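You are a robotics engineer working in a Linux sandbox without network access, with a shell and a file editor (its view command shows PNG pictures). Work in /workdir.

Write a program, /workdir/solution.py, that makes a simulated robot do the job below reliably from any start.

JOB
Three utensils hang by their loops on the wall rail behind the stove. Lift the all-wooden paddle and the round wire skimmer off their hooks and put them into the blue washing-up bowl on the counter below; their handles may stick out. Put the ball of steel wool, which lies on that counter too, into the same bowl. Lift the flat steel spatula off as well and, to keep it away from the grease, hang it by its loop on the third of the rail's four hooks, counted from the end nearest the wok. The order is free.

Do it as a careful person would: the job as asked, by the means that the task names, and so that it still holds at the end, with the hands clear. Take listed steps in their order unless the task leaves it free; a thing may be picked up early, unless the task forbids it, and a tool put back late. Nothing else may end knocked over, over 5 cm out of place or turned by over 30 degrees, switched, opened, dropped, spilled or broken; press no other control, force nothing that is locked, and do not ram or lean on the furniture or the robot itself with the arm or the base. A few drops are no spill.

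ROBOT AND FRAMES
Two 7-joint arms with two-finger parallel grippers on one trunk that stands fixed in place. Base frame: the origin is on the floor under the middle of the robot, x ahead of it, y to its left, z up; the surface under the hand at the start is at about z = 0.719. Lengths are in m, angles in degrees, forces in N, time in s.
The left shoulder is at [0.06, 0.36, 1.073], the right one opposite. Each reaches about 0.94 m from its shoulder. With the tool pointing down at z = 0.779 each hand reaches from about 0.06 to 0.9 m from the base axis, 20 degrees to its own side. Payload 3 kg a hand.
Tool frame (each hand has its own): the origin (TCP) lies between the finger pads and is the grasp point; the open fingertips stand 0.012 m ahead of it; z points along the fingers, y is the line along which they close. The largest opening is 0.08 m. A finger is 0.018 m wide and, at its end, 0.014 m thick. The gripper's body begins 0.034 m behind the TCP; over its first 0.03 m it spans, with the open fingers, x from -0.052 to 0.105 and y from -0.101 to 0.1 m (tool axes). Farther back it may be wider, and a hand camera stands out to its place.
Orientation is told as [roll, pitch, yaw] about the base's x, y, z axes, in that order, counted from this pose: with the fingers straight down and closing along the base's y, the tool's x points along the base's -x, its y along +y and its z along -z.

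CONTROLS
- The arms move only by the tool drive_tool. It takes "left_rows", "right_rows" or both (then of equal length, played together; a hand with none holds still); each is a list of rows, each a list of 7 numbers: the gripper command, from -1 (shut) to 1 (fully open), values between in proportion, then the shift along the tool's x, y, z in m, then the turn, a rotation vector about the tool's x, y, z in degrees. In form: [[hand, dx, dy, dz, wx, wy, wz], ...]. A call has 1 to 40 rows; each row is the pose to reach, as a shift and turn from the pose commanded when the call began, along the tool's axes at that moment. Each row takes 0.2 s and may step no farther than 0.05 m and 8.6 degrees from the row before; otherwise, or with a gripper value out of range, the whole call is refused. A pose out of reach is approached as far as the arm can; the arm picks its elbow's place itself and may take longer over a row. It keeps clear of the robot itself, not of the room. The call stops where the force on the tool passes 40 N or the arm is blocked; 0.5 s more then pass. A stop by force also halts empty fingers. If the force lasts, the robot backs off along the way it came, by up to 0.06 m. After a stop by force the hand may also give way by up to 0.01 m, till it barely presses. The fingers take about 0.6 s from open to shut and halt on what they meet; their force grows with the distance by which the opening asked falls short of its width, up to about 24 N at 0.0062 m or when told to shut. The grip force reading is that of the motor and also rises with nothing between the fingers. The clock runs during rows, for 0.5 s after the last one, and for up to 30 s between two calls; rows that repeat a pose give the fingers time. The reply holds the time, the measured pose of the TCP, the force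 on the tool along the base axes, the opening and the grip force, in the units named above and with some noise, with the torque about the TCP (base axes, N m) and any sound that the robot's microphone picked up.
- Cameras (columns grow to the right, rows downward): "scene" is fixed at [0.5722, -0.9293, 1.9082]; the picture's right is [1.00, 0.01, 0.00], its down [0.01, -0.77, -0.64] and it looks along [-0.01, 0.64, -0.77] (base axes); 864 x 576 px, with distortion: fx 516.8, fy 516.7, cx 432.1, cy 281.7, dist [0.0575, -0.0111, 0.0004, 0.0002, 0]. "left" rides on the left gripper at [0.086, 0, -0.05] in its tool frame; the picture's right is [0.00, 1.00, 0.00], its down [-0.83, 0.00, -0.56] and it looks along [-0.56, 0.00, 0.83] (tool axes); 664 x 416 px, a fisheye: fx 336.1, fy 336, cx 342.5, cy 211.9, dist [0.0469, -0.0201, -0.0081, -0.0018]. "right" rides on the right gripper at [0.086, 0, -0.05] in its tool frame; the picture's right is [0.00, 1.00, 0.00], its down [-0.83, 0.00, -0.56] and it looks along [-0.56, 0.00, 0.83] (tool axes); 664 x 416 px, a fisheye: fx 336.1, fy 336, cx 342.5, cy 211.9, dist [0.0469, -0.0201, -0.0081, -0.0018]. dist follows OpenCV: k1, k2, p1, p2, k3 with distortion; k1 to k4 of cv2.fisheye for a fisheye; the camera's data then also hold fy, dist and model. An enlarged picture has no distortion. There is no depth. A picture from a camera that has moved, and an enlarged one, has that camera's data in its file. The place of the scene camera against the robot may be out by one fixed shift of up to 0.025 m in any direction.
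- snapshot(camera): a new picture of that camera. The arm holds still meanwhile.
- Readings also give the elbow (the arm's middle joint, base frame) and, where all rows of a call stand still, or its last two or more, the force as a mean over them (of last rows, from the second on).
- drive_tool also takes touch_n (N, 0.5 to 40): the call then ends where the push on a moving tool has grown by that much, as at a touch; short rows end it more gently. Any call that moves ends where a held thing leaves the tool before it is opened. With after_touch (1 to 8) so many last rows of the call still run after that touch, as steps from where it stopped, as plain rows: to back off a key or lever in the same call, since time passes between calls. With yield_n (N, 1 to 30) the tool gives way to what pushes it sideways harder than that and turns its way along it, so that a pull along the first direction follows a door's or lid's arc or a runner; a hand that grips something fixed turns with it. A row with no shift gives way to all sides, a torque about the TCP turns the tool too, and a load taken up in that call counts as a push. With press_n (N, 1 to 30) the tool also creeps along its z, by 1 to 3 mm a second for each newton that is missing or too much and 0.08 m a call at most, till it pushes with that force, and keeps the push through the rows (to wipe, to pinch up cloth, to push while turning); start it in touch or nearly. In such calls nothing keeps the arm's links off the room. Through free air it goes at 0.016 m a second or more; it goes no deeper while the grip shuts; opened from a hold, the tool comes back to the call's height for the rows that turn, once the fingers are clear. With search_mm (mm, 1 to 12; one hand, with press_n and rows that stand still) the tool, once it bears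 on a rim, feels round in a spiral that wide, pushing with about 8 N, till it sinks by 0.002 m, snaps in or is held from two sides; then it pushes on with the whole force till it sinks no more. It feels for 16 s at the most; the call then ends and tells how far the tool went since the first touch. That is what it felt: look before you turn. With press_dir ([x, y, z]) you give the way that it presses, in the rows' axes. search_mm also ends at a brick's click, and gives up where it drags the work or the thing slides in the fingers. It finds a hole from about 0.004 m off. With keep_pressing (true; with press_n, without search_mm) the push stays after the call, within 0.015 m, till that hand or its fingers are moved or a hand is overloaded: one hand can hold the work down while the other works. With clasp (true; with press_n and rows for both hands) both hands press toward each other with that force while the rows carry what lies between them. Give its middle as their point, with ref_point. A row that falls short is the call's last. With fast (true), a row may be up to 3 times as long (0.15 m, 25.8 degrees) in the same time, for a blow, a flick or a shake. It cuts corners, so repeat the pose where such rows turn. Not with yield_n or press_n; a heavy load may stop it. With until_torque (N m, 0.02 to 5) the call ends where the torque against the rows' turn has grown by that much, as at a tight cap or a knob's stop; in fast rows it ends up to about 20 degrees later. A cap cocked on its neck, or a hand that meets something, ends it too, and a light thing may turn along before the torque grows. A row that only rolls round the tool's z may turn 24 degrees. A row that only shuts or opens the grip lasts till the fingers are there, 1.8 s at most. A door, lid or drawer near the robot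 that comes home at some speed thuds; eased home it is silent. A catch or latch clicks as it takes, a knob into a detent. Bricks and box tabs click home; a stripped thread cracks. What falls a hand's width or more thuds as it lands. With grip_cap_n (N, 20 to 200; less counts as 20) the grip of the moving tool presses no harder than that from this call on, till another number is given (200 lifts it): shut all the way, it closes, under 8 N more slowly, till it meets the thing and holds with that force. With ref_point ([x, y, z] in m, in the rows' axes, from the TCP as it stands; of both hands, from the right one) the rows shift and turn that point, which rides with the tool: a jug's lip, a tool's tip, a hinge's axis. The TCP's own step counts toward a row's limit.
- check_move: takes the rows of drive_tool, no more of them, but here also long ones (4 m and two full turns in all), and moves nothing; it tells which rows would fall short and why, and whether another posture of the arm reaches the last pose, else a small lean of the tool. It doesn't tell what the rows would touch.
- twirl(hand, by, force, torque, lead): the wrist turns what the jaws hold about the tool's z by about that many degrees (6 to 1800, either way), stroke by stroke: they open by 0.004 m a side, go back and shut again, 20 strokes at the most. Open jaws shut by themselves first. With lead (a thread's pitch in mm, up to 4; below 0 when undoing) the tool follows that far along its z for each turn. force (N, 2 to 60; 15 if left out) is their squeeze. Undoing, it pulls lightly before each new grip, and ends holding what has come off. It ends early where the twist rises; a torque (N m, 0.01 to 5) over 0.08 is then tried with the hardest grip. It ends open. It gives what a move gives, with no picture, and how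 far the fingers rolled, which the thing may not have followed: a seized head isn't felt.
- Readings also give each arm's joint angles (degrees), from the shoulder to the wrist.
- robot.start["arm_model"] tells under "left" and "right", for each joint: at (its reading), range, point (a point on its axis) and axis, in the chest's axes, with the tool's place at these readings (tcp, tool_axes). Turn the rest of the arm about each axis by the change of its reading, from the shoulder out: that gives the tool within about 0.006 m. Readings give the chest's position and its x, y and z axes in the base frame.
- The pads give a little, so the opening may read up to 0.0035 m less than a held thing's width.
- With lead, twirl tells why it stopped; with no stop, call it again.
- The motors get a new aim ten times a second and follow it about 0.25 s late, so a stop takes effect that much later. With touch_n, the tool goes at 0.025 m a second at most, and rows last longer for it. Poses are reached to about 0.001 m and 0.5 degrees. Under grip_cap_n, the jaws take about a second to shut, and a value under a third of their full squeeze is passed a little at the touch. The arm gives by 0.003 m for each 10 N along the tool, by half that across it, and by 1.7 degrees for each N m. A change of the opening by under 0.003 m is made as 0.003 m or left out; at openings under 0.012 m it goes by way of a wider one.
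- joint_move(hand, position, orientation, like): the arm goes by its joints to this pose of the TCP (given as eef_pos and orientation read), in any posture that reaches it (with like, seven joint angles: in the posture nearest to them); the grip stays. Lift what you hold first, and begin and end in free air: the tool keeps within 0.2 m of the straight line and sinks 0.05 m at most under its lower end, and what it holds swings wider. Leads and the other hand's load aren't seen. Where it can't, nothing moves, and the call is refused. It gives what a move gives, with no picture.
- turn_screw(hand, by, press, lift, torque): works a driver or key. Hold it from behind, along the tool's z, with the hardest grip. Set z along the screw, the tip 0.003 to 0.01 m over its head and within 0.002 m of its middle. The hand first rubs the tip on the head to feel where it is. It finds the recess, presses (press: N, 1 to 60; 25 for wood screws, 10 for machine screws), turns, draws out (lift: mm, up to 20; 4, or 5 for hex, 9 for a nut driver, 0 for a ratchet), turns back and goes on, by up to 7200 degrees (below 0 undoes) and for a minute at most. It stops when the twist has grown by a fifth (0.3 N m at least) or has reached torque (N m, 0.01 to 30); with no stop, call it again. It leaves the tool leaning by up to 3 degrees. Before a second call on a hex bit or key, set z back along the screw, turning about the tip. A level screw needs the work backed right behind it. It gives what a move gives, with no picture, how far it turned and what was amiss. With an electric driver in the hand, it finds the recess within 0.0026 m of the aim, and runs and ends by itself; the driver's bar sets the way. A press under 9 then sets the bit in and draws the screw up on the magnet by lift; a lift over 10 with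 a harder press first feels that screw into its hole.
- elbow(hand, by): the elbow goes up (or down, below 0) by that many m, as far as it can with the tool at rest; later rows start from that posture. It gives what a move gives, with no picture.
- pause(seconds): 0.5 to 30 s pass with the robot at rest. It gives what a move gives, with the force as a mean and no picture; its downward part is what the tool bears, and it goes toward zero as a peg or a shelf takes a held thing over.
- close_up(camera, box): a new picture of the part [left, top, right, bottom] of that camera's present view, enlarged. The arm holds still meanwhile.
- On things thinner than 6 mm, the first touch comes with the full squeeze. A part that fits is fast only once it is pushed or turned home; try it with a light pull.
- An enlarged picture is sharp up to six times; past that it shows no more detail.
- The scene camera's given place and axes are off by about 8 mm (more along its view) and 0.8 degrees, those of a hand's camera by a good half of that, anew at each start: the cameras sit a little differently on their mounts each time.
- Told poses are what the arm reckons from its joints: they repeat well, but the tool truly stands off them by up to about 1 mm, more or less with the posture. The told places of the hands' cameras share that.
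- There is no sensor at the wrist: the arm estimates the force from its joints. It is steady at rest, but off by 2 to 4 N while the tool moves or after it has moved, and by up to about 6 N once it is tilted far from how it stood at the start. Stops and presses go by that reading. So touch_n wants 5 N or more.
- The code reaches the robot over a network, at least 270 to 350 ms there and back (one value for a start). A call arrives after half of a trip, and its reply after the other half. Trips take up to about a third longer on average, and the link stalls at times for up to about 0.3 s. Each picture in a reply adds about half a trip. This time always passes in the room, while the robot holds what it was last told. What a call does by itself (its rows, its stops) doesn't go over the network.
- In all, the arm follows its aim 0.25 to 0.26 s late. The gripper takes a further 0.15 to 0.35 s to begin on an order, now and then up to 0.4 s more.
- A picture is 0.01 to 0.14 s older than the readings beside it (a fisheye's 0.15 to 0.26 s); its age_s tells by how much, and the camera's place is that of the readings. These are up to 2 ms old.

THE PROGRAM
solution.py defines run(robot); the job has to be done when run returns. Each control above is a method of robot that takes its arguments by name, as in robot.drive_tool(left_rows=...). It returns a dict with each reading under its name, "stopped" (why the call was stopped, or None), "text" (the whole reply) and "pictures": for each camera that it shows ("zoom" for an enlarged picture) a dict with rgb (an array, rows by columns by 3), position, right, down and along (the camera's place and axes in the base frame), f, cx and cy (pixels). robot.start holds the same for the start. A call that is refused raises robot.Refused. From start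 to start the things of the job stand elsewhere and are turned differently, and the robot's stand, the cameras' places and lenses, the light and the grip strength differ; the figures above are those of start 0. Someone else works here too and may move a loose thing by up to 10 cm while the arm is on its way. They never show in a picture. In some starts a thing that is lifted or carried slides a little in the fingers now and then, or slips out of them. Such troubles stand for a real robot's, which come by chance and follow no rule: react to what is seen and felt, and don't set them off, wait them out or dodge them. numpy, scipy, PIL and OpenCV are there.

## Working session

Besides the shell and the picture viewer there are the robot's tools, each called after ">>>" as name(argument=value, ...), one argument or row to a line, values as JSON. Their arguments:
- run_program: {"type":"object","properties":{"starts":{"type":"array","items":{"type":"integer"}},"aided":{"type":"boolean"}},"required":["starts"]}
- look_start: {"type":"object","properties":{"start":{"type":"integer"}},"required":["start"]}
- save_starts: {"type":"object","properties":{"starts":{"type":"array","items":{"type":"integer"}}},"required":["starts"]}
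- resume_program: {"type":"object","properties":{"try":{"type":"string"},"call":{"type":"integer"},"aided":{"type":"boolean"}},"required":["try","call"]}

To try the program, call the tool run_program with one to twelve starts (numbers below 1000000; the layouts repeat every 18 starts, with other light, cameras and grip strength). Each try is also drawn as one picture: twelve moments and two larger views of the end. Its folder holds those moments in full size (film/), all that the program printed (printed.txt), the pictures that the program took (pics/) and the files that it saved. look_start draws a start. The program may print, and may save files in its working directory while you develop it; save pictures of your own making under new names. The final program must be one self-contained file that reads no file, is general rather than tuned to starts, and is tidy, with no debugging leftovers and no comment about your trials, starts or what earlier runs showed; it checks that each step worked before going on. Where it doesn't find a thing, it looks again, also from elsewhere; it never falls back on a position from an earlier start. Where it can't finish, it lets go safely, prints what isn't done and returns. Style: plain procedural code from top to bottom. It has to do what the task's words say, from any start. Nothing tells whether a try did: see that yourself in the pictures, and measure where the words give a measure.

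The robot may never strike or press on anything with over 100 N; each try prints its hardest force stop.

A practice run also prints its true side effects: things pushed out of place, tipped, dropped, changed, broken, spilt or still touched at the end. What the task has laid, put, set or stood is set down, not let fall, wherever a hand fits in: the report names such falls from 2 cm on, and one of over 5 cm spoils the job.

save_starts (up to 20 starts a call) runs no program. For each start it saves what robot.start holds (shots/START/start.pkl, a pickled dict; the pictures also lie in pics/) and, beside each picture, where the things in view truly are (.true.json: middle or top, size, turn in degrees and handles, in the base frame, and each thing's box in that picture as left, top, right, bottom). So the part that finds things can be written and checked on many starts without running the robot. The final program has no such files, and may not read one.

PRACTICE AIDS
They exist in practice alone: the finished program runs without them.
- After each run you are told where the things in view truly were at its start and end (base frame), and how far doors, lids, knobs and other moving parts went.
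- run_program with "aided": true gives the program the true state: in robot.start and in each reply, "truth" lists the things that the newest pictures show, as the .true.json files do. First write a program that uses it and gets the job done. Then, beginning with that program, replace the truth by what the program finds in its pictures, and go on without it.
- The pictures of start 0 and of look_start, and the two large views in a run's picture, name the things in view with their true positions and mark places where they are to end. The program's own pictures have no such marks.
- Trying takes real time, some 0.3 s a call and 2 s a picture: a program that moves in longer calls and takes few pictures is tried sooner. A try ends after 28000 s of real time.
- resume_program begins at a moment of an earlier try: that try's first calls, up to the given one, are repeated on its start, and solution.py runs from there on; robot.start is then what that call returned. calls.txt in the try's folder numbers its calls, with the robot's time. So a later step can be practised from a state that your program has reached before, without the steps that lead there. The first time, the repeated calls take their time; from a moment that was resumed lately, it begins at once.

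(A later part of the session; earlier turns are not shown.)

```bash
cd /workdir && python3 dev/summ.py '028_*' | grep -v "rail err"; grep -h "pick_wool\|lay_wool\|find_wool" runs/028_start5/log.txt | cut -c1-230 | head -48; for s in 23 12 2 3 110; do grep -h "pick_wool/set_jaws\|lay_wool elbow\|lay_wool/set_jaws" runs/028_start$s/log.txt | sed -n 2,3p | cut -c1-200; done
```

```text
== 028_start2 layout 2
   grips 87/-12.9 88/-9.4 101/-9.7 95/-14.9 96/-15.0
== 028_start3 layout 3
   grips 87/-9.7 88/-9.6 99/-10.0 96/-10.0 97/-9.9
== 028_start5 layout 5
   !! The steel wool: it has been moved.
   grips 90/-9.6 89/-9.7 102/-10.3 101/-10.4 99/-10.3
== 028_start6 layout 6
   grips 86/-13.9 87/-9.3 100/-9.8 99/-9.8 100/-9.9
== 028_start9 layout 9
   grips 89/-9.9 89/-9.7 100/-9.8 100/-9.8 100/-9.8
== 028_start12 layout 12
   grips 87/-9.1 88/-9.1 100/-9.6 100/-9.6 100/-9.5
== 028_start15 layout 15
   grips 87/-9.6 87/-9.3 99/-9.7 99/-9.7 100/-9.8
== 028_start23 layout 5
   grips 88/-9.5 87/-9.3 99/-9.6 98/-9.8 99/-9.6
== 028_start30 layout 12
   grips 89/-10.2 89/-9.2 101/-10.1 100/-10.1 100/-10.0
== 028_start110 layout 2
   grips 87/-9.6 86/-9.4 99/-9.4 92/-15.4 94/-15.2
     > find_wool [ 0.3937 -0.1493  0.741 ] ([0.39, -0.15, 0.737], -1.0, 0) (0.5s)
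     > find_wool [ 0.3943 -0.1493  0.741 ] ([0.39, -0.15, 0.737], -1.0, 0) (0.1s)
38 settle/bring/pick_wool/plan_wool_grasp/in_reach every row is in reach
39 settle/bring/pick_wool/set_jaws t 67.8 [0.4139, -0.1484, 0.9699] [0.3, 10.1, 0.2] F [-0.5, -1.2, 2.9] gap 0.0801 q [10, -11, 20, 145, 10, 55, 22]  
40 settle/bring/pick_wool t 69.1 [0.3952, -0.1498, 0.9562] [-0.1, -0.1, -0.1] F [-1.2, -0.5, 2.1] gap 0.0801 q [11, -17, 22, 155, 9, 41, 25]  
41 settle/bring/pick_wool t 77.4 [0.3718, -0.1492, 0.775] [-0.1, -29.8, -0.1] F [0.7, 0.9, -1.6] gap 0.0801 q [-54, 61, 70, 159, -130, 67, 118]  
42 settle/bring/pick_wool snapshot
     > find_wool None ([0.372, -0.069, 0.737], -7.0, 0) (0.0s)
43 settle/bring/pick_wool t 78.9 [0.3719, -0.1492, 0.775] [-0.1, -30.3, 0.4] F [-1.4, 1.6, -1.2] gap 0.0801 q [-55, 63, 70, 160, -131, 68, 117]  
44 settle/bring/pick_wool t 80.7 [0.3936, -0.1498, 0.9556] [0.2, 0.2, -0.3] F [-0.3, -1.1, 1.4] gap 0.0801 q [-69, 70, 104, 149, -68, 79, 80]  
45 settle/bring/pick_wool/withdraw t 81.8 [0.3934, -0.1493, 1.0004] [0.1, 0.2, -0.4] F [0.3, -1.1, 1.7] gap 0.0801 q [-70, 69, 110, 146, -62, 83, 79]  
46 settle/bring/pick_wool/withdraw t 84.2 [0.481, -0.3793, 1.2205] [0.1, 0.0, 0.5] F [-1.9, -2.4, -0.2] gap 0.0801 q [-85, 72, 130, 116, -52, 114, 46]  
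     > find_wool None ([0.372, -0.069, 0.737], -7.0, 0) (0.1s)
     > find_wool [ 0.3771 -0.0689  0.741 ] ([0.372, -0.069, 0.737], -7.0, 0) (0.4s)
     > find_wool [ 0.3762 -0.0681  0.741 ] ([0.372, -0.069, 0.737], -7.0, 0) (0.1s)
57 settle/bring/pick_wool/plan_wool_grasp/in_reach every row is in reach
58 settle/bring/pick_wool/set_jaws t 105.9 [0.3979, -0.0689, 0.9691] [0.1, 10.1, 0.1] F [-1.3, -1.8, 2.2] gap 0.0801 q [13, -6, 26, 139, 11, 54, 31]  
59 settle/bring/pick_wool t 107.1 [0.3758, -0.0683, 0.9555] [0.3, -0.1, 0.0] F [0.3, -1.5, 1.2] gap 0.0801 q [15, -11, 29, 149, 8, 41, 36]  
60 settle/bring/pick_wool t 114.9 [0.3692, -0.0687, 0.7804] [-0.3, -9.9, -0.3] F [0.2, -0.9, 2.2] gap 0.0801 q [26, 20, 9, 148, -62, 10, 97]  
61 settle/bring/pick_wool snapshot
     > find_wool [ 0.3822 -0.0686  0.741 ] ([0.372, -0.069, 0.737], -7.0, 0) (0.0s)
62 settle/bring/pick_wool t 118.0 [0.3763, -0.0683, 0.7366] [0.1, -10.4, 0.1] F [-1.2, -2.3, 1.6] gap 0.0801 q [33, 29, 1, 141, -78, 6, 111]  
63 settle/bring/pick_wool/set_jaws t 120.1 [0.3763, -0.0685, 0.7364] [0.0, -10.4, 0.1] F [-1.6, -1.0, 0.6] gap 0.0437 q [33, 29, 1, 141, -78, 6, 111]  
64 settle/bring/pick_wool t 121.5 [0.3685, -0.0682, 0.7803] [0.0, -9.9, 0.1] F [-1.3, 0.6, 0.4] gap 0.038 q [27, 20, 9, 148, -63, 10, 96]  
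65 settle/bring/pick_wool t 123.3 [0.3757, -0.0675, 0.9562] [0.0, 0.1, 0.3] F [-1.1, 0.3, 1.6] gap 0.0377 q [9, -12, 34, 148, 10, 42, 35]  
66 settle/bring/pick_wool/withdraw t 124.3 [0.3768, -0.0679, 1.0] [0.0, 0.1, 0.3] F [0.5, -2.4, -0.5] gap 0.0377 q [10, -17, 32, 146, 12, 50, 33]  
67 settle/bring/pick_wool/withdraw t 127.7 [0.4774, -0.3796, 1.22] [-0.1, 0.0, -0.1] F [0.4, -1.2, 1.7] gap 0.0377 q [-5, -26, 2, 123, 1, 83, -3]  
68 settle/bring/lay_wool/locate_bowl t 129.5 [0.6458, -0.3144, 1.1509] [-0.1, 13.0, -0.4] F [0.6, -4.1, 3.0] gap 0.0377 q [-2, 14, 7, 86, 0, 93, 6]  
69 settle/bring/lay_wool/locate_bowl snapshot
70 settle/bring/lay_wool t 132.2 [0.6582, -0.3134, 0.9394] [0.1, -3.9, -0.6] F [-1.6, -1.2, -0.6] gap 0.0377 q [-1, 16, 6, 119, -3, 41, 7]  
71 settle/bring/lay_wool t 139.0 [0.6587, -0.3125, 0.7894] [0.1, -4.1, -0.9] F [-1.7, 0.0, 3.4] gap 0.0377 q [1, 34, 4, 118, -5, 24, 9]  
72 settle/bring/lay_wool t 141.3 [0.6589, -0.3126, 0.7678] [0.1, -4.1, -0.9] F [-0.4, -1.8, 2.0] gap 0.0377 q [1, 37, 3, 117, -6, 22, 9] STOP stopped in row 7 (right hand): the force on the tool changed by as much as was asked; th
73 settle/bring/lay_wool t 143.3 [0.6583, -0.3126, 1.018] [0.1, -4.0, -1.4] F [-1.0, -0.9, -0.7] gap 0.0377 q [0, 10, 5, 115, -2, 51, 7]  
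74 settle/bring/lay_wool/locate_bowl t 144.9 [0.6443, -0.313, 1.1503] [-0.1, 13.2, 0.0] F [0.4, -3.5, 3.2] gap 0.0377 q [0, 14, 6, 87, 0, 93, 5]  
75 settle/bring/lay_wool/locate_bowl snapshot
76 settle/bring/lay_wool t 148.0 [0.6577, -0.3134, 0.9396] [-0.1, -4.0, -0.7] F [-1.5, -1.8, -0.5] gap 0.0377 q [0, 16, 5, 119, -3, 41, 7]  
77 settle/bring/lay_wool t 154.8 [0.6579, -0.3134, 0.7904] [-0.2, -4.0, -1.2] F [0.2, -0.8, 0.1] gap 0.0374 q [2, 34, 3, 118, -5, 24, 9]  
78 settle/bring/lay_wool t 158.6 [0.6574, -0.3125, 0.7403] [0.4, -4.4, -1.3] F [-2.0, -2.4, 2.5] gap 0.0374 q [2, 40, 2, 116, -5, 19, 9] STOP stopped in row 13 (right hand): the force on the tool changed by as much as was asked; t
79 settle/bring/lay_wool/set_jaws t 160.2 [0.6574, -0.3125, 0.7403] [0.4, -4.4, -1.3] F [-2.0, -2.5, 2.4] gap 0.0796 q [2, 40, 2, 116, -5, 19, 9]  
80 settle/bring/lay_wool t 162.2 [0.6587, -0.3115, 0.9895] [0.0, -3.9, -0.8] F [-0.7, -2.3, 0.3] gap 0.0796 q [0, 12, 5, 116, -2, 48, 7]  
     > find_wool [ 0.6554 -0.3101  0.741 ] ([0.655, -0.312, 0.741], -14.0, 0) (0.1s)
44 settle/bring/pick_wool/set_jaws t 89.6 [0.3937, -0.1513, 0.7361] [0.0, -29.8, 0.0] F [-1.1, 1.0, -1.8] gap 0.0386 q [-55, 74, 63, 155, -139, 73, 112]  
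55 settle/bring/lay_wool/set_jaws t 115.2 [0.6605, -0.3149, 0.7473] [0.0, -11.9, -0.9] F [-0.1, -0.1, 0.3] gap 0.0799 q [-38, 51, 38, 114, -72, 28, 53]  
44 settle/bring/pick_wool/set_jaws t 85.2 [0.3977, -0.1174, 0.7366] [-0.1, -35.3, 0.2] F [-0.2, 0.0, -0.1] gap 0.0466 q [-51, -74, 128, 142, 134, 22, -33]  
54 settle/bring/lay_wool/set_jaws t 111.3 [0.6745, -0.3969, 0.7477] [-0.2, -14.0, 14.7] F [-0.2, -1.2, 0.6] gap 0.0795 q [-34, 46, 25, 115, -49, 14, 14]  
44 settle/bring/pick_wool/set_jaws t 88.8 [0.3744, -0.0011, 0.7363] [0.2, -35.1, -0.2] F [1.0, 1.1, 3.2] gap 0.0406 q [110, 52, -45, 145, 0, -15, 80]  
55 settle/bring/lay_wool/set_jaws t 115.7 [0.6895, -0.437, 0.7491] [0.2, -13.6, -9.8] F [-0.9, 0.4, 1.3] gap 0.0797 q [129, -56, -138, 108, -74, 31, 50]  
44 settle/bring/pick_wool/set_jaws t 89.5 [0.4385, -0.1116, 0.7361] [-0.2, -24.9, 0.2] F [-1.4, -1.7, 1.9] gap 0.0489 q [78, 43, -39, 149, -17, -22, 67]  
54 settle/bring/lay_wool/set_jaws t 114.5 [0.7042, -0.3584, 0.7462] [0.2, -10.2, 0.0] F [-1.3, -0.7, 0.7] gap 0.0797 q [36, 53, -35, 105, 59, 29, -38]  
44 settle/bring/pick_wool/set_jaws t 90.3 [0.3767, -0.0025, 0.7369] [0.0, -34.8, 0.2] F [4.1, -2.2, 0.6] gap 0.0421 q [109, 52, -45, 145, 2, -15, 77]  
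55 settle/bring/lay_wool/set_jaws t 115.8 [0.6919, -0.4384, 0.7497] [0.1, -14.1, -9.8] F [2.6, -1.6, 0.2] gap 0.0795 q [129, -56, -137, 108, -75, 31, 50]  
```

```bash
cd /workdir && ls -d runs/*/ | wc -l; ls runs/*/log.txt | wc -l; grep -l "left the tool\|SOUND" runs/*/log.txt; grep -h "left the tool" runs/*/log.txt | cut -c1-260; awk 'length>120' dev/main.py; cat dev/faults.py | head -40
```

```text
120
101
runs/008_start9/log.txt
runs/016_start50/log.txt
runs/018_start102/log.txt
runs/018_start110/log.txt
runs/021_start39/log.txt
runs/021_start5/log.txt
up t 41.4 [0.2836, -0.1426, 0.7978] [0.3, -29.6, 0.2] F [-0.2, -0.5, -0.8] T [0.08, -0.15, -0.04] gap 0.0 27.2 q [-78.8, -24.7, 153.0, 173.9, 38.6, -29.2, 40.8] stop stopped in row 2 (right hand): the held thing left the tool; the commanded pose is now the mea
44 settle/bring/pick_wool/set_jaws t 85.6 [0.4295, -0.4549, 0.7414] [-0.1, -0.2, 0.0] F [-1.0, 1.5, 0.2] gap 0.0493 q [-11, 24, -1, 155, 12, 1, -24] STOP stopped in row 2 (right hand): the held thing left the tool; the commanded pose is now the measured one 
44 settle/bring/pick_wool/set_jaws t 80.1 [0.3917, -0.1168, 0.7418] [0.3, -29.5, -0.1] F [-0.4, 0.9, 0.6] gap 0.0493 q [-83, -50, 131, 156, -18, -30, 82] STOP stopped in row 2 (right hand): the held thing left the tool; the commanded pose is now the measured o
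48 settle/bring/pick_wool/withdraw t 97.1 [0.4808, -0.3792, 1.2205] [-0.1, 0.1, 0.3] F [2.5, -0.8, 0.3] gap 0.0266 q [86, -62, -51, 118, -46, 106, 40] STOP stopped in row 11 (right hand): the held thing left the tool; the commanded pose is now the measured one
49 settle/let_go/withdraw t 97.9 [0.4807, -0.3793, 1.2206] [-0.1, 0.0, 0.3] F [3.1, -0.5, 0.2] gap 0.0 q [86, -62, -51, 118, -46, 106, 40] STOP stopped in row 1 (right hand): the held thing left the tool; the commanded pose is now the measured one 
44 settle/bring/pick_wool/set_jaws t 81.7 [0.4405, -0.1143, 0.7368] [-0.1, -30.4, -0.2] F [0.6, 0.4, -0.5] gap 0.0499 q [-45, 72, 64, 145, -133, 69, 113] STOP stopped in row 2 (right hand): the held thing left the tool; the commanded pose is now the measured o

import os
_K = int(os.getcwd().split('start')[-1]) % 18 if 'start' in os.getcwd() else -1
def _once(name, when, act, nth=1):
    f = globals()[name]; st = {'n': 0}
    def g(*a, **k):
        names = [fr.name for fr in traceback.extract_stack()]
        if all(w in names for w in when):
            st['n'] += 1
            if st['n'] == nth:
                print('FAULT', name); return act(f, *a, **k)
        return f(*a, **k)
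    globals()[name] = g
def _raise(f, *a, **k): raise Trouble('injected')
def _after_raise(f, *a, **k): f(*a, **k); raise Trouble('injected')
def _drop(f, robot, *a, **k):
    g = known.get('grip'); set_jaws(robot, 0.07); set_jaws(robot, 0)
    if g: known['grip'] = g
    return f(robot, *a, **k)
def _shift(d):
    def act(f, *a, **k): return f(*a, **k) + np.array(d)
    return act
print('fault', _K, os.getcwd())
if _K == 0: _once('locate_bowl', ['lay_utensil'], _raise)
if _K == 1: _once('hang', [], lambda f, robot, hook: f(robot, hook + [0, 0.016, 0]))
if _K == 2: _once('unhook', [], _raise)
if _K == 3: _once('locate_bowl', ['lay_wool'], _raise)
if _K == 4: _once('note_grip', ['grasp_handle'], _raise)
if _K == 5: _once('withdraw', ['pick_wool'], _drop)
if _K == 6: _once('fit_rail', [], _after_raise)
if _K == 7: _once('fit_rail', [], _shift([0, 0.004, -0.003]))
if _K == 8: _once('fit_rail', [], _shift([-0.005, 0, 0.003]))
if _K == 9: _once('lay_utensil', [], _drop)
if _K == 10: _once('hang', [], _drop)
if _K == 11: _once('locate_bowl', ['lay_utensil'], _drop, 2)
```

```bash
cd /workdir && diff dev/main_v4.py dev/main.py; python3 -m pyflakes dev/main.py 2>&1 | head; cp dev/main.py solution.py
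```

```text
27c27
< KNOB_TOP, KNOB_REACH, KNOB_INSET = COUNTER_Z + 0.072, 0.027, 0.095
---
> KNOB_Z, KNOB_HALF, KNOB_INSETS = COUNTER_Z + 0.059, np.array([0.027, 0.03, 0.021]), (0.155, 0.525)
47c47
< FREE_AIR = np.array([0.48, -0.38, 1.22])
---
> FREE_AIR, HIGH_ELBOW_Z = np.array([0.48, -0.38, 1.22]), 1.32
87a88,94
> def steps_between(start, end, count):
>     """Evenly spaced poses (position and axes) that lead from one pose to another."""
>     spin = turn_between(start[1], end[1])
>     return [(start[0] + (end[0] - start[0]) * share, start[1] @ turn(spin, share))
>             for share in np.arange(1, count + 1) / count]
> 
> 
118,119c125,126
<     stove = beyond_box(points, (front - 0.004, right_end - 0.01, 0), (2, left_end + 0.01, STOVE_TOP))
<     knobs = beyond_box(points, (front - KNOB_REACH, right_end + KNOB_INSET, KNOB_TOP - 0.035), (2, left_end, KNOB_TOP))
---
>     stove = beyond_box(points, (front - 0.002, right_end - 0.01, 0), (2, left_end + 0.01, STOVE_TOP))
>     knobs = [beyond_box(points - (front, right_end + inset, KNOB_Z), -KNOB_HALF, KNOB_HALF) for inset in KNOB_INSETS]
122c129
<     return np.min([stove, knobs, bowl], axis=0)
---
>     return np.min([stove, *knobs, bowl], axis=0)
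152,153c159
<         shares = np.arange(1, count + 1) / count
<         poses = [(start + (position - start) * s, start_axes @ turn(spin, s)) for s in shares]
---
>         poses = steps_between((start, start_axes), (position, axes), count)
186c192,193
<     require(move(robot, FREE_AIR, tool_axes(0)) or not touched(), "the arm is not free")
---
>     move(robot, FREE_AIR, tool_axes(0))
>     require(not touched() and length(tool_pose()[0] - FREE_AIR) < 0.15, "the arm is not free")
605c612
<     for pitch, yaw, back, rise in itertools.product(range(25, -31, -5), range(-60, 91, 15), (0, 0.006), (0, 0.006)):
---
>     for pitch, yaw, back, rise in itertools.product(range(25, -41, -5), range(-60, 91, 15), (0, 0.006), (0, 0.006)):
608,610c615,616
<         near = grasp - 0.045 * axes[:, 2]
<         way = [near + 0.15 * UP, near, grasp]
<         swept = np.r_[np.linspace(way[0], near, 8), np.linspace(near, grasp, 4)[1:]][:, None] + hand @ axes.T
---
>         way = [(grasp + 0.22 * UP, tool_axes(max(pitch, 0), yaw)), (grasp - 0.045 * axes[:, 2], axes), (grasp, axes)]
>         swept = np.array([p + hand @ a.T for p, a in steps_between(*way[:2], 8) + steps_between(*way[1:], 3)])
613,614c619,620
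<         cost = abs(pitch) / 10 + abs(yaw) / 20 + back / 0.003 + rise / 0.0015
<         cost += max(0.012 - room, 0) / 0.002 + max(cramp, 0) / 0.015
---
>         cost = (pitch / 15) ** 2 + abs(yaw) / 20 + back / 0.003 + rise / 0.0015
>         cost += max(0.008 - room, 0) / 0.0015 + max(cramp, 0) / 0.015
617c623
<             plans.append((cost, [(position, axes) for position in way]))
---
>             plans.append((cost, way))
647c653,655
<     """Set the steel wool down on the bowl's floor, between the places for the two utensils."""
---
>     """Set the steel wool down between the places for the two utensils, with the forearm high above the rim."""
>     if readings["right_elbow"][2] < HIGH_ELBOW_Z:
>         readings.update(robot.elbow(hand="right", by=HIGH_ELBOW_Z + 0.02 - readings["right_elbow"][2]))
845a854,864
> def set_down(robot):
>     """Lower what is in the hand, into the bowl if the arm gets there, and let go once it is down."""
>     with contextlib.suppress(Trouble):
>         withdraw(robot)
>         move(robot, known["bowl"][0] + 0.3 * UP, tool_axes(0))
>     position, axes = tool_pose()
>     down = move(robot, np.r_[position[:2], FLOOR_Z + 0.014], axes, step=0.012, touch_n=7)
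>     require(down or touched(), "what is in the hand cannot be set down")
>     set_jaws(robot, 0.08)
> 
> 
854,858c873
<         withdraw(robot)
<         above = known["bowl"][0] + 0.3 * UP
<         if move(robot, above, tool_axes(0)):
<             move(robot, above + (FLOOR_Z + 0.014 - above[2]) * UP, tool_axes(0), step=0.012, touch_n=6)
<         set_jaws(robot, 0.08)
---
>         set_down(robot)
python3.13: No module named pyflakes
```

>>> run_program(
  starts=[200,201,202,203,204,205,206,207,208,209,210,211],
)

```text
start 200: the program ran to its end; ended at 297 s after 151 calls; force stops 0; side effects: none; picture: runs/029_start200/film.png
truly, at the start (base frame, m): wooden rice paddle middle [0.908, -0.37, 1.222], turned -90.0 degrees; washing up bowl middle [0.657, -0.432, 0.794], turned -10.0 degrees; noodle skimmer middle [0.909, -0.24, 1.21], turned -90.0 degrees; steel scourer middle [0.374, -0.002, 0.737], turned 42.0 degrees; wok spatula middle [0.908, -0.11, 1.217], turned -90.0 degrees; utensil peg three top [0.908, -0.37, 1.383], turned -90.0 degrees
truly, at the end (base frame, m): wooden rice paddle middle [0.668, -0.476, 0.8], turned -97.0 degrees; washing up bowl middle [0.657, -0.432, 0.794], turned -10.0 degrees; noodle skimmer middle [0.692, -0.398, 0.806], turned -103.0 degrees; steel scourer middle [0.684, -0.435, 0.741], turned 30.0 degrees; wok spatula middle [0.908, -0.37, 1.217], turned -90.0 degrees; utensil peg three top [0.908, -0.37, 1.383], turned -90.0 degrees
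truly, parts that move: extractor fan switch turns from -10 (shut) to 10 (open) degrees: -10 at the start, -10 to -10 on the way, -10 at the end; right ring knob turns from 0 (shut) to 160 (open) degrees: -0 at the start, -0 to -0 on the way, -0 at the end; left ring knob turns from 0 (shut) to 160 (open) degrees: -0 at the start, -0 to -0 on the way, -0 at the end; stove cupboard right door turns from 0 (shut) to 105 (open) degrees: 0 at the start, 0 to 0 on the way, 0 at the end; stove cupboard left door turns from 0 (shut) to 105 (open) degrees: 0 at the start, 0 to 0 on the way, 0 at the end
The steel wool is in the bowl.
The paddle is in the bowl.
The skimmer is in the bowl.
The spatula is on the third hook.

start 201: the program ran to its end; ended at 316 s after 153 calls; force stops 0; side effects: none; picture: runs/029_start201/film.png
truly, at the start (base frame, m): wooden rice paddle middle [0.958, -0.42, 1.222], turned -90.0 degrees; washing up bowl middle [0.67, -0.361, 0.794], turned 0.0 degrees; noodle skimmer middle [0.959, -0.29, 1.21], turned -90.0 degrees; steel scourer middle [0.437, -0.111, 0.737], turned 17.0 degrees; wok spatula middle [0.958, -0.16, 1.217], turned -90.0 degrees; utensil peg three top [0.958, -0.42, 1.383], turned -90.0 degrees
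truly, at the end (base frame, m): wooden rice paddle middle [0.687, -0.403, 0.8], turned -87.0 degrees; washing up bowl middle [0.67, -0.361, 0.794], turned 0.0 degrees; noodle skimmer middle [0.699, -0.321, 0.806], turned -93.0 degrees; steel scourer middle [0.695, -0.362, 0.741], turned 15.0 degrees; wok spatula middle [0.959, -0.42, 1.217], turned -90.0 degrees; utensil peg three top [0.958, -0.42, 1.383], turned -90.0 degrees
truly, parts that move: extractor fan switch turns from -10 (shut) to 10 (open) degrees: -10 at the start, -10 to -10 on the way, -10 at the end; right ring knob turns from 0 (shut) to 160 (open) degrees: -0 at the start, -0 to -0 on the way, -0 at the end; stove cupboard right door turns from 0 (shut) to 105 (open) degrees: 0 at the start, 0 to 0 on the way, 0 at the end; left ring knob turns from 0 (shut) to 160 (open) degrees: -0 at the start, -0 to -0 on the way, -0 at the end
The steel wool is in the bowl.
The paddle is in the bowl.
The skimmer is in the bowl.
The spatula is on the third hook.

start 202: the program ran to its end; ended at 363 s after 195 calls; force stops 0; side effects: none; picture: runs/029_start202/film.png
truly, at the start (base frame, m): wooden rice paddle middle [0.908, -0.37, 1.222], turned -90.0 degrees; washing up bowl middle [0.637, -0.417, 0.794], turned 99.0 degrees; noodle skimmer middle [0.909, -0.24, 1.21], turned -90.0 degrees; steel scourer middle [0.375, -0.449, 0.737], turned -26.0 degrees; wok spatula middle [0.908, -0.11, 1.217], turned -90.0 degrees; utensil peg three top [0.908, -0.37, 1.383], turned -90.0 degrees
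truly, at the end (base frame, m): wooden rice paddle middle [0.678, -0.454, 0.814], turned -78.0 degrees; washing up bowl middle [0.637, -0.417, 0.794], turned 99.0 degrees; noodle skimmer middle [0.664, -0.373, 0.813], turned -85.0 degrees; steel scourer middle [0.668, -0.415, 0.741], turned -33.0 degrees; wok spatula middle [0.91, -0.37, 1.217], turned -90.0 degrees; utensil peg three top [0.908, -0.37, 1.383], turned -90.0 degrees
truly, parts that move: extractor fan switch turns from -10 (shut) to 10 (open) degrees: -10 at the start, -10 to -10 on the way, -10 at the end; right ring knob turns from 0 (shut) to 160 (open) degrees: -0 at the start, -0 to -0 on the way, -0 at the end; stove cupboard right door turns from 0 (shut) to 105 (open) degrees: 0 at the start, 0 to 0 on the way, 0 at the end
The steel wool: it has been moved.
The steel wool: it is not in the hand.
The steel wool is in the bowl.
The paddle is in the bowl.
The skimmer is in the bowl.
The spatula is on the third hook.

start 203: the program ran to its end; ended at 340 s after 169 calls; force stops 0; side effects: none; picture: runs/029_start203/film.png
truly, at the start (base frame, m): wooden rice paddle middle [0.908, -0.37, 1.222], turned -90.0 degrees; washing up bowl middle [0.627, -0.314, 0.794], turned 179.0 degrees; noodle skimmer middle [0.909, -0.24, 1.21], turned -90.0 degrees; steel scourer middle [0.39, -0.15, 0.737], turned -1.0 degrees; wok spatula middle [0.908, -0.11, 1.217], turned -90.0 degrees; utensil peg three top [0.908, -0.37, 1.383], turned -90.0 degrees
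truly, at the end (base frame, m): wooden rice paddle middle [0.645, -0.355, 0.801], turned -89.0 degrees; washing up bowl middle [0.627, -0.314, 0.794], turned 179.0 degrees; noodle skimmer middle [0.659, -0.278, 0.808], turned -96.0 degrees; steel scourer middle [0.649, -0.317, 0.741], turned 19.0 degrees; wok spatula middle [0.907, -0.369, 1.217], turned -90.0 degrees; utensil peg three top [0.908, -0.37, 1.383], turned -90.0 degrees
truly, parts that move: extractor fan switch turns from -10 (shut) to 10 (open) degrees: -10 at the start, -10 to -10 on the way, -10 at the end; right ring knob turns from 0 (shut) to 160 (open) degrees: -0 at the start, -0 to -0 on the way, -0 at the end; stove cupboard right door turns from 0 (shut) to 105 (open) degrees: 0 at the start, 0 to 0 on the way, 0 at the end
The steel wool: it is not in the hand.
The steel wool is in the bowl.
The paddle is in the bowl.
The skimmer is in the bowl.
The spatula is on the third hook.

start 204: the program ran to its end; ended at 293 s after 150 calls; force stops 0; side effects: none; picture: runs/029_start204/film.png
truly, at the start (base frame, m): wooden rice paddle middle [0.858, -0.37, 1.222], turned -90.0 degrees; washing up bowl middle [0.585, -0.335, 0.794], turned -2.0 degrees; noodle skimmer middle [0.859, -0.24, 1.21], turned -90.0 degrees; steel scourer middle [0.334, -0.227, 0.737], turned 99.0 degrees; wok spatula middle [0.858, -0.11, 1.217], turned -90.0 degrees; utensil peg three top [0.858, -0.37, 1.383], turned -90.0 degrees
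truly, at the end (base frame, m): wooden rice paddle middle [0.604, -0.373, 0.801], turned -89.0 degrees; washing up bowl middle [0.585, -0.335, 0.794], turned -2.0 degrees; noodle skimmer middle [0.615, -0.295, 0.806], turned -95.0 degrees; steel scourer middle [0.618, -0.335, 0.741], turned 98.0 degrees; wok spatula middle [0.858, -0.37, 1.217], turned -90.0 degrees; utensil peg three top [0.858, -0.37, 1.383], turned -90.0 degrees
truly, parts that move: extractor fan switch turns from -10 (shut) to 10 (open) degrees: -10 at the start, -10 to -10 on the way, -10 at the end; right ring knob turns from 0 (shut) to 160 (open) degrees: -0 at the start, -0 to -0 on the way, -0 at the end; stove cupboard right door turns from 0 (shut) to 105 (open) degrees: 0 at the start, 0 to 0 on the way, 0 at the end
The steel wool is in the bowl.
The paddle is in the bowl.
The skimmer is in the bowl.
The spatula is on the third hook.

start 205: the program ran to its end; ended at 286 s after 152 calls; force stops 0; side effects: none; picture: runs/029_start205/film.png
truly, at the start (base frame, m): wooden rice paddle middle [0.858, -0.42, 1.222], turned -90.0 degrees; washing up bowl middle [0.57, -0.499, 0.794], turned 0.0 degrees; noodle skimmer middle [0.859, -0.29, 1.21], turned -90.0 degrees; steel scourer middle [0.312, -0.279, 0.737], turned 179.0 degrees; wok spatula middle [0.858, -0.16, 1.217], turned -90.0 degrees; utensil peg three top [0.858, -0.42, 1.383], turned -90.0 degrees
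truly, at the end (base frame, m): wooden rice paddle middle [0.589, -0.541, 0.8], turned -87.0 degrees; washing up bowl middle [0.57, -0.499, 0.794], turned 0.0 degrees; noodle skimmer middle [0.59, -0.46, 0.804], turned -93.0 degrees; steel scourer middle [0.603, -0.499, 0.741], turned 176.0 degrees; wok spatula middle [0.86, -0.42, 1.217], turned -88.0 degrees; utensil peg three top [0.858, -0.42, 1.383], turned -90.0 degrees; sticky rice pot middle [0.58, -0.055, 0.943], turned 0.0 degrees
truly, parts that move: extractor fan switch turns from -10 (shut) to 10 (open) degrees: -10 at the start, -10 to -10 on the way, -10 at the end; right ring knob turns from 0 (shut) to 160 (open) degrees: -0 at the start, -0 to -0 on the way, -0 at the end; stove cupboard right door turns from 0 (shut) to 105 (open) degrees: 0 at the start, 0 to 0 on the way, 0 at the end
The steel wool is in the bowl.
The paddle is in the bowl.
The skimmer is in the bowl.
The spatula is on the third hook.

start 206: the program ran to its end; ended at 286 s after 151 calls; force stops 0; side effects: none; picture: runs/029_start206/film.png
truly, at the start (base frame, m): wooden rice paddle middle [0.858, -0.37, 1.222], turned -90.0 degrees; washing up bowl middle [0.633, -0.416, 0.794], turned -98.0 degrees; noodle skimmer middle [0.859, -0.24, 1.21], turned -90.0 degrees; steel scourer middle [0.367, -0.24, 0.737], turned 22.0 degrees; wok spatula middle [0.858, -0.11, 1.217], turned -90.0 degrees; utensil peg three top [0.858, -0.37, 1.383], turned -90.0 degrees
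truly, at the end (base frame, m): wooden rice paddle middle [0.658, -0.461, 0.813], turned -94.0 degrees; washing up bowl middle [0.633, -0.416, 0.794], turned -97.0 degrees; noodle skimmer middle [0.672, -0.38, 0.813], turned -101.0 degrees; steel scourer middle [0.666, -0.422, 0.741], turned 5.0 degrees; wok spatula middle [0.859, -0.37, 1.217], turned -90.0 degrees; utensil peg three top [0.858, -0.37, 1.383], turned -90.0 degrees
truly, parts that move: extractor fan switch turns from -10 (shut) to 10 (open) degrees: -10 at the start, -10 to -10 on the way, -10 at the end; right ring knob turns from 0 (shut) to 160 (open) degrees: -0 at the start, -0 to -0 on the way, -0 at the end; stove cupboard right door turns from 0 (shut) to 105 (open) degrees: 0 at the start, 0 to 0 on the way, 0 at the end
The steel wool is in the bowl.
The paddle is in the bowl.
The skimmer is in the bowl.
The spatula is on the third hook.

start 207: the program ran to its end; ended at 288 s after 152 calls; force stops 0; side effects: none; picture: runs/029_start207/film.png
truly, at the start (base frame, m): wooden rice paddle middle [0.858, -0.42, 1.222], turned -90.0 degrees; washing up bowl middle [0.627, -0.44, 0.794], turned 4.0 degrees; noodle skimmer middle [0.859, -0.29, 1.21], turned -90.0 degrees; steel scourer middle [0.319, -0.142, 0.737], turned -99.0 degrees; wok spatula middle [0.858, -0.16, 1.217], turned -90.0 degrees; utensil peg three top [0.858, -0.42, 1.383], turned -90.0 degrees
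truly, at the end (base frame, m): wooden rice paddle middle [0.644, -0.479, 0.799], turned -83.0 degrees; washing up bowl middle [0.627, -0.44, 0.794], turned 4.0 degrees; noodle skimmer middle [0.645, -0.398, 0.804], turned -90.0 degrees; steel scourer middle [0.656, -0.438, 0.741], turned -98.0 degrees; wok spatula middle [0.857, -0.42, 1.217], turned -90.0 degrees; utensil peg three top [0.858, -0.42, 1.383], turned -90.0 degrees; sticky rice pot middle [0.58, -0.055, 0.943], turned 0.0 degrees
truly, parts that move: extractor fan switch turns from -10 (shut) to 10 (open) degrees: -10 at the start, -10 to -10 on the way, -10 at the end; right ring knob turns from 0 (shut) to 160 (open) degrees: -0 at the start, -0 to -0 on the way, -0 at the end; stove cupboard right door turns from 0 (shut) to 105 (open) degrees: 0 at the start, 0 to 0 on the way, 0 at the end
The steel wool is in the bowl.
The paddle is in the bowl.
The skimmer is in the bowl.
The spatula is on the third hook.

start 208: the program ran to its end; ended at 298 s after 150 calls; force stops 0; side effects: none; picture: runs/029_start208/film.png
truly, at the start (base frame, m): wooden rice paddle middle [0.858, -0.42, 1.222], turned -90.0 degrees; washing up bowl middle [0.584, -0.403, 0.794], turned 81.0 degrees; noodle skimmer middle [0.859, -0.29, 1.21], turned -90.0 degrees; steel scourer middle [0.318, -0.26, 0.737], turned -28.0 degrees; wok spatula middle [0.858, -0.16, 1.217], turned -90.0 degrees; utensil peg three top [0.858, -0.42, 1.383], turned -90.0 degrees
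truly, at the end (base frame, m): wooden rice paddle middle [0.61, -0.452, 0.814], turned -96.0 degrees; washing up bowl middle [0.584, -0.403, 0.794], turned 81.0 degrees; noodle skimmer middle [0.624, -0.37, 0.813], turned -104.0 degrees; steel scourer middle [0.617, -0.412, 0.741], turned -26.0 degrees; wok spatula middle [0.857, -0.418, 1.217], turned -90.0 degrees; utensil peg three top [0.858, -0.42, 1.383], turned -90.0 degrees; sticky rice pot middle [0.58, -0.055, 0.943], turned 0.0 degrees
truly, parts that move: extractor fan switch turns from -10 (shut) to 10 (open) degrees: -10 at the start, -10 to -10 on the way, -10 at the end; right ring knob turns from 0 (shut) to 160 (open) degrees: -0 at the start, -0 to -0 on the way, -0 at the end; stove cupboard right door turns from 0 (shut) to 105 (open) degrees: 0 at the start, 0 to 0 on the way, 0 at the end
The steel wool is in the bowl.
The paddle is in the bowl.
The skimmer is in the bowl.
The spatula is on the third hook.

start 209: the program ran to its end; ended at 306 s after 151 calls; force stops 0; side effects: none; picture: runs/029_start209/film.png
truly, at the start (base frame, m): wooden rice paddle middle [0.908, -0.37, 1.222], turned -90.0 degrees; washing up bowl middle [0.657, -0.408, 0.794], turned 11.0 degrees; noodle skimmer middle [0.909, -0.24, 1.21], turned -90.0 degrees; steel scourer middle [0.374, -0.279, 0.737], turned 55.0 degrees; wok spatula middle [0.908, -0.11, 1.217], turned -90.0 degrees; utensil peg three top [0.908, -0.37, 1.383], turned -90.0 degrees
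truly, at the end (base frame, m): wooden rice paddle middle [0.683, -0.442, 0.801], turned -76.0 degrees; washing up bowl middle [0.657, -0.408, 0.794], turned 11.0 degrees; noodle skimmer middle [0.674, -0.363, 0.805], turned -83.0 degrees; steel scourer middle [0.688, -0.401, 0.741], turned 66.0 degrees; wok spatula middle [0.907, -0.37, 1.217], turned -90.0 degrees; utensil peg three top [0.908, -0.37, 1.383], turned -90.0 degrees
truly, parts that move: extractor fan switch turns from -10 (shut) to 10 (open) degrees: -10 at the start, -10 to -10 on the way, -10 at the end; right ring knob turns from 0 (shut) to 160 (open) degrees: -0 at the start, -0 to -0 on the way, -0 at the end; stove cupboard right door turns from 0 (shut) to 105 (open) degrees: 0 at the start, 0 to 0 on the way, 0 at the end
The steel wool is in the bowl.
The paddle is in the bowl.
The skimmer is in the bowl.
The spatula is on the third hook.

start 210: the program ran to its end; ended at 294 s after 152 calls; force stops 0; side effects: none; picture: runs/029_start210/film.png
truly, at the start (base frame, m): wooden rice paddle middle [0.908, -0.37, 1.222], turned -90.0 degrees; washing up bowl middle [0.641, -0.406, 0.794], turned 105.0 degrees; noodle skimmer middle [0.909, -0.24, 1.21], turned -90.0 degrees; steel scourer middle [0.396, -0.116, 0.737], turned -11.0 degrees; wok spatula middle [0.908, -0.11, 1.217], turned -90.0 degrees; utensil peg three top [0.908, -0.37, 1.383], turned -90.0 degrees
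truly, at the end (base frame, m): wooden rice paddle middle [0.675, -0.437, 0.811], turned -72.0 degrees; washing up bowl middle [0.641, -0.406, 0.794], turned 105.0 degrees; noodle skimmer middle [0.663, -0.358, 0.813], turned -78.0 degrees; steel scourer middle [0.675, -0.397, 0.741], turned 7.0 degrees; wok spatula middle [0.908, -0.369, 1.217], turned -90.0 degrees; utensil peg three top [0.908, -0.37, 1.383], turned -90.0 degrees
truly, parts that move: extractor fan switch turns from -10 (shut) to 10 (open) degrees: -10 at the start, -10 to -10 on the way, -10 at the end; right ring knob turns from 0 (shut) to 160 (open) degrees: -0 at the start, -0 to -0 on the way, -0 at the end; stove cupboard right door turns from 0 (shut) to 105 (open) degrees: 0 at the start, 0 to 0 on the way, 0 at the end
The steel wool is in the bowl.
The paddle is in the bowl.
The skimmer is in the bowl.
The spatula is on the third hook.

start 211: the program ran to its end; ended at 300 s after 151 calls; force stops 0; side effects: none; picture: runs/029_start211/film.png
truly, at the start (base frame, m): wooden rice paddle middle [0.908, -0.42, 1.222], turned -90.0 degrees; washing up bowl middle [0.653, -0.426, 0.794], turned 106.0 degrees; noodle skimmer middle [0.909, -0.29, 1.21], turned -90.0 degrees; steel scourer middle [0.36, -0.27, 0.737], turned 0.0 degrees; wok spatula middle [0.908, -0.16, 1.217], turned -90.0 degrees; utensil peg three top [0.908, -0.42, 1.383], turned -90.0 degrees
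truly, at the end (base frame, m): wooden rice paddle middle [0.688, -0.457, 0.811], turned -71.0 degrees; washing up bowl middle [0.653, -0.426, 0.794], turned 106.0 degrees; noodle skimmer middle [0.675, -0.378, 0.813], turned -77.0 degrees; steel scourer middle [0.686, -0.415, 0.741], turned 13.0 degrees; wok spatula middle [0.909, -0.42, 1.217], turned -87.0 degrees; utensil peg three top [0.908, -0.42, 1.383], turned -90.0 degrees
truly, parts that move: extractor fan switch turns from -10 (shut) to 10 (open) degrees: -10 at the start, -10 to -10 on the way, -10 at the end; right ring knob turns from 0 (shut) to 160 (open) degrees: -0 at the start, -0 to -0 on the way, -0 at the end; stove cupboard right door turns from 0 (shut) to 105 (open) degrees: 0 at the start, 0 to 0 on the way, 0 at the end
The steel wool is in the bowl.
The paddle is in the bowl.
The skimmer is in the bowl.
The spatula is on the third hook.
```

View /workdir/runs/029_start203/film.png

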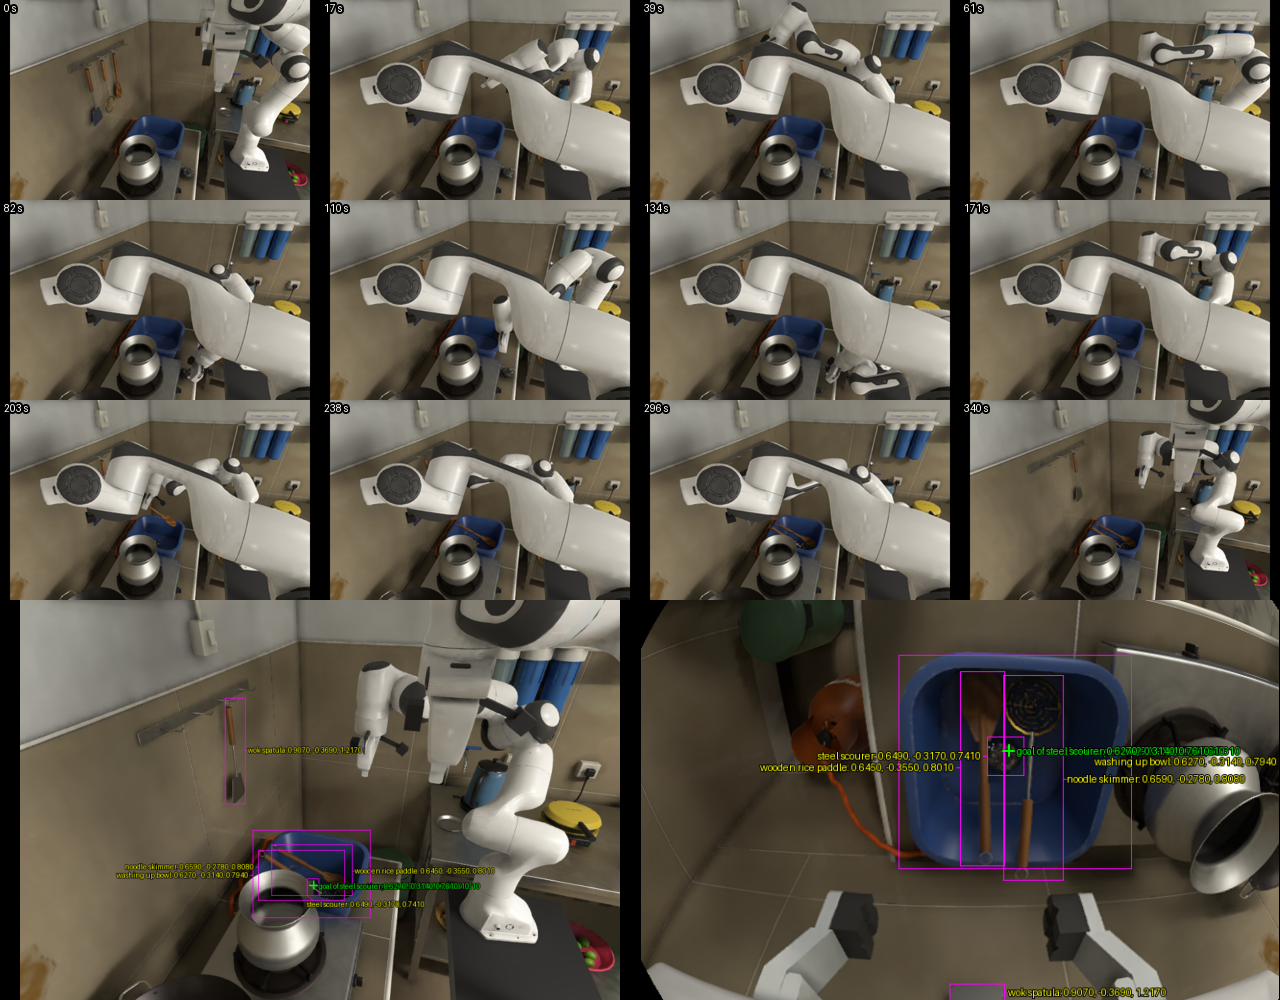

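```bash
cd /workdir && ls runs/029_start203 runs/029_start203/pics | head -50; sed -n 36,52p runs/029_start203/calls.txt; echo; sed -n 52,75p runs/029_start202/calls.txt; cat dev/main.py dev/debug.py > solution.py
```

```text
runs/029_start203:
calls.txt
film
film.png
pics
printed.txt
solution.py

runs/029_start203/pics:
000_left.json
000_left.png
000_right.json
000_right.png
000_scene.json
000_scene.png
005_right.json
005_right.png
008_right.json
008_right.png
012_left.json
012_left.png
013_zoom.json
013_zoom.png
014_zoom.json
014_zoom.png
015_zoom.json
015_zoom.png
017_right.json
017_right.png
020_right.json
020_right.png
023_right.json
023_right.png
026_right.json
026_right.png
028_right.json
028_right.png
031_right.json
031_right.png
036_right.json
036_right.png
039_right.json
039_right.png
044_right.json
044_right.png
048_right.json
048_right.png
055_right.json
055_right.png
065_right.json
36 67.0 s drive_tool
37 67.5 s snapshot
38 71.0 s check_move
39 72.3 s drive_tool
40 73.6 s drive_tool
41 81.9 s drive_tool
42 82.3 s snapshot
43 85.2 s drive_tool
44 86.5 s drive_tool
45 88.6 s drive_tool
46 89.7 s drive_tool
47 92.2 s drive_tool
48 93.3 s drive_tool
49 95.3 s drive_tool
50 95.7 s snapshot
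51 98.0 s drive_tool
52 102.9 s joint_move

52 94.0 s drive_tool
53 94.3 s snapshot
54 97.0 s drive_tool
55 98.4 s drive_tool
56 98.7 s snapshot
57 102.2 s check_move
58 104.1 s drive_tool
59 105.4 s drive_tool
60 113.2 s drive_tool
61 113.5 s snapshot
62 115.5 s drive_tool
63 116.7 s drive_tool
64 117.9 s drive_tool
65 119.1 s drive_tool
66 121.8 s drive_tool
67 122.8 s drive_tool
68 124.8 s drive_tool
69 125.8 s drive_tool
70 127.6 s drive_tool
71 127.9 s snapshot
72 130.0 s drive_tool
73 131.2 s joint_move
74 133.0 s drive_tool
75 133.3 s snapshot
```

>>> run_program(
  starts=[202,203],
  aided=true,
)

```text
start 202: the program ran to its end; ended at 290 s after 152 calls; force stops 0; side effects: none; picture: runs/030_start202/film.png
truly, at the start (base frame, m): wooden rice paddle middle [0.908, -0.37, 1.222], turned -90.0 degrees; washing up bowl middle [0.637, -0.417, 0.794], turned 99.0 degrees; noodle skimmer middle [0.909, -0.24, 1.21], turned -90.0 degrees; steel scourer middle [0.375, -0.449, 0.737], turned -26.0 degrees; wok spatula middle [0.908, -0.11, 1.217], turned -90.0 degrees; utensil peg three top [0.908, -0.37, 1.383], turned -90.0 degrees
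truly, at the end (base frame, m): wooden rice paddle middle [0.678, -0.452, 0.814], turned -78.0 degrees; washing up bowl middle [0.637, -0.417, 0.794], turned 99.0 degrees; noodle skimmer middle [0.664, -0.374, 0.813], turned -85.0 degrees; steel scourer middle [0.669, -0.414, 0.741], turned -13.0 degrees; wok spatula middle [0.905, -0.37, 1.217], turned -87.0 degrees; utensil peg three top [0.908, -0.37, 1.383], turned -90.0 degrees
truly, parts that move: extractor fan switch turns from -10 (shut) to 10 (open) degrees: -10 at the start, -10 to -10 on the way, -10 at the end; right ring knob turns from 0 (shut) to 160 (open) degrees: -0 at the start, -0 to -0 on the way, -0 at the end
The steel wool is in the bowl.
The paddle is in the bowl.
The skimmer is in the bowl.
The spatula is on the third hook.

start 203: the program ran to its end; ended at 303 s after 156 calls; force stops 0; side effects: none; picture: runs/030_start203/film.png
truly, at the start (base frame, m): wooden rice paddle middle [0.908, -0.37, 1.222], turned -90.0 degrees; washing up bowl middle [0.627, -0.314, 0.794], turned 179.0 degrees; noodle skimmer middle [0.909, -0.24, 1.21], turned -90.0 degrees; steel scourer middle [0.39, -0.15, 0.737], turned -1.0 degrees; wok spatula middle [0.908, -0.11, 1.217], turned -90.0 degrees; utensil peg three top [0.908, -0.37, 1.383], turned -90.0 degrees
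truly, at the end (base frame, m): wooden rice paddle middle [0.645, -0.357, 0.8], turned -88.0 degrees; washing up bowl middle [0.627, -0.314, 0.794], turned 179.0 degrees; noodle skimmer middle [0.655, -0.276, 0.806], turned -94.0 degrees; steel scourer middle [0.648, -0.315, 0.741], turned -2.0 degrees; wok spatula middle [0.908, -0.369, 1.217], turned -90.0 degrees; utensil peg three top [0.908, -0.37, 1.383], turned -90.0 degrees
truly, parts that move: extractor fan switch turns from -10 (shut) to 10 (open) degrees: -10 at the start, -10 to -10 on the way, -10 at the end; right ring knob turns from 0 (shut) to 160 (open) degrees: -0 at the start, -0 to -0 on the way, -0 at the end; stove cupboard right door turns from 0 (shut) to 105 (open) degrees: 0 at the start, 0 to 0 on the way, 0 at the end
The steel wool is in the bowl.
The paddle is in the bowl.
The skimmer is in the bowl.
The spatula is on the third hook.
```

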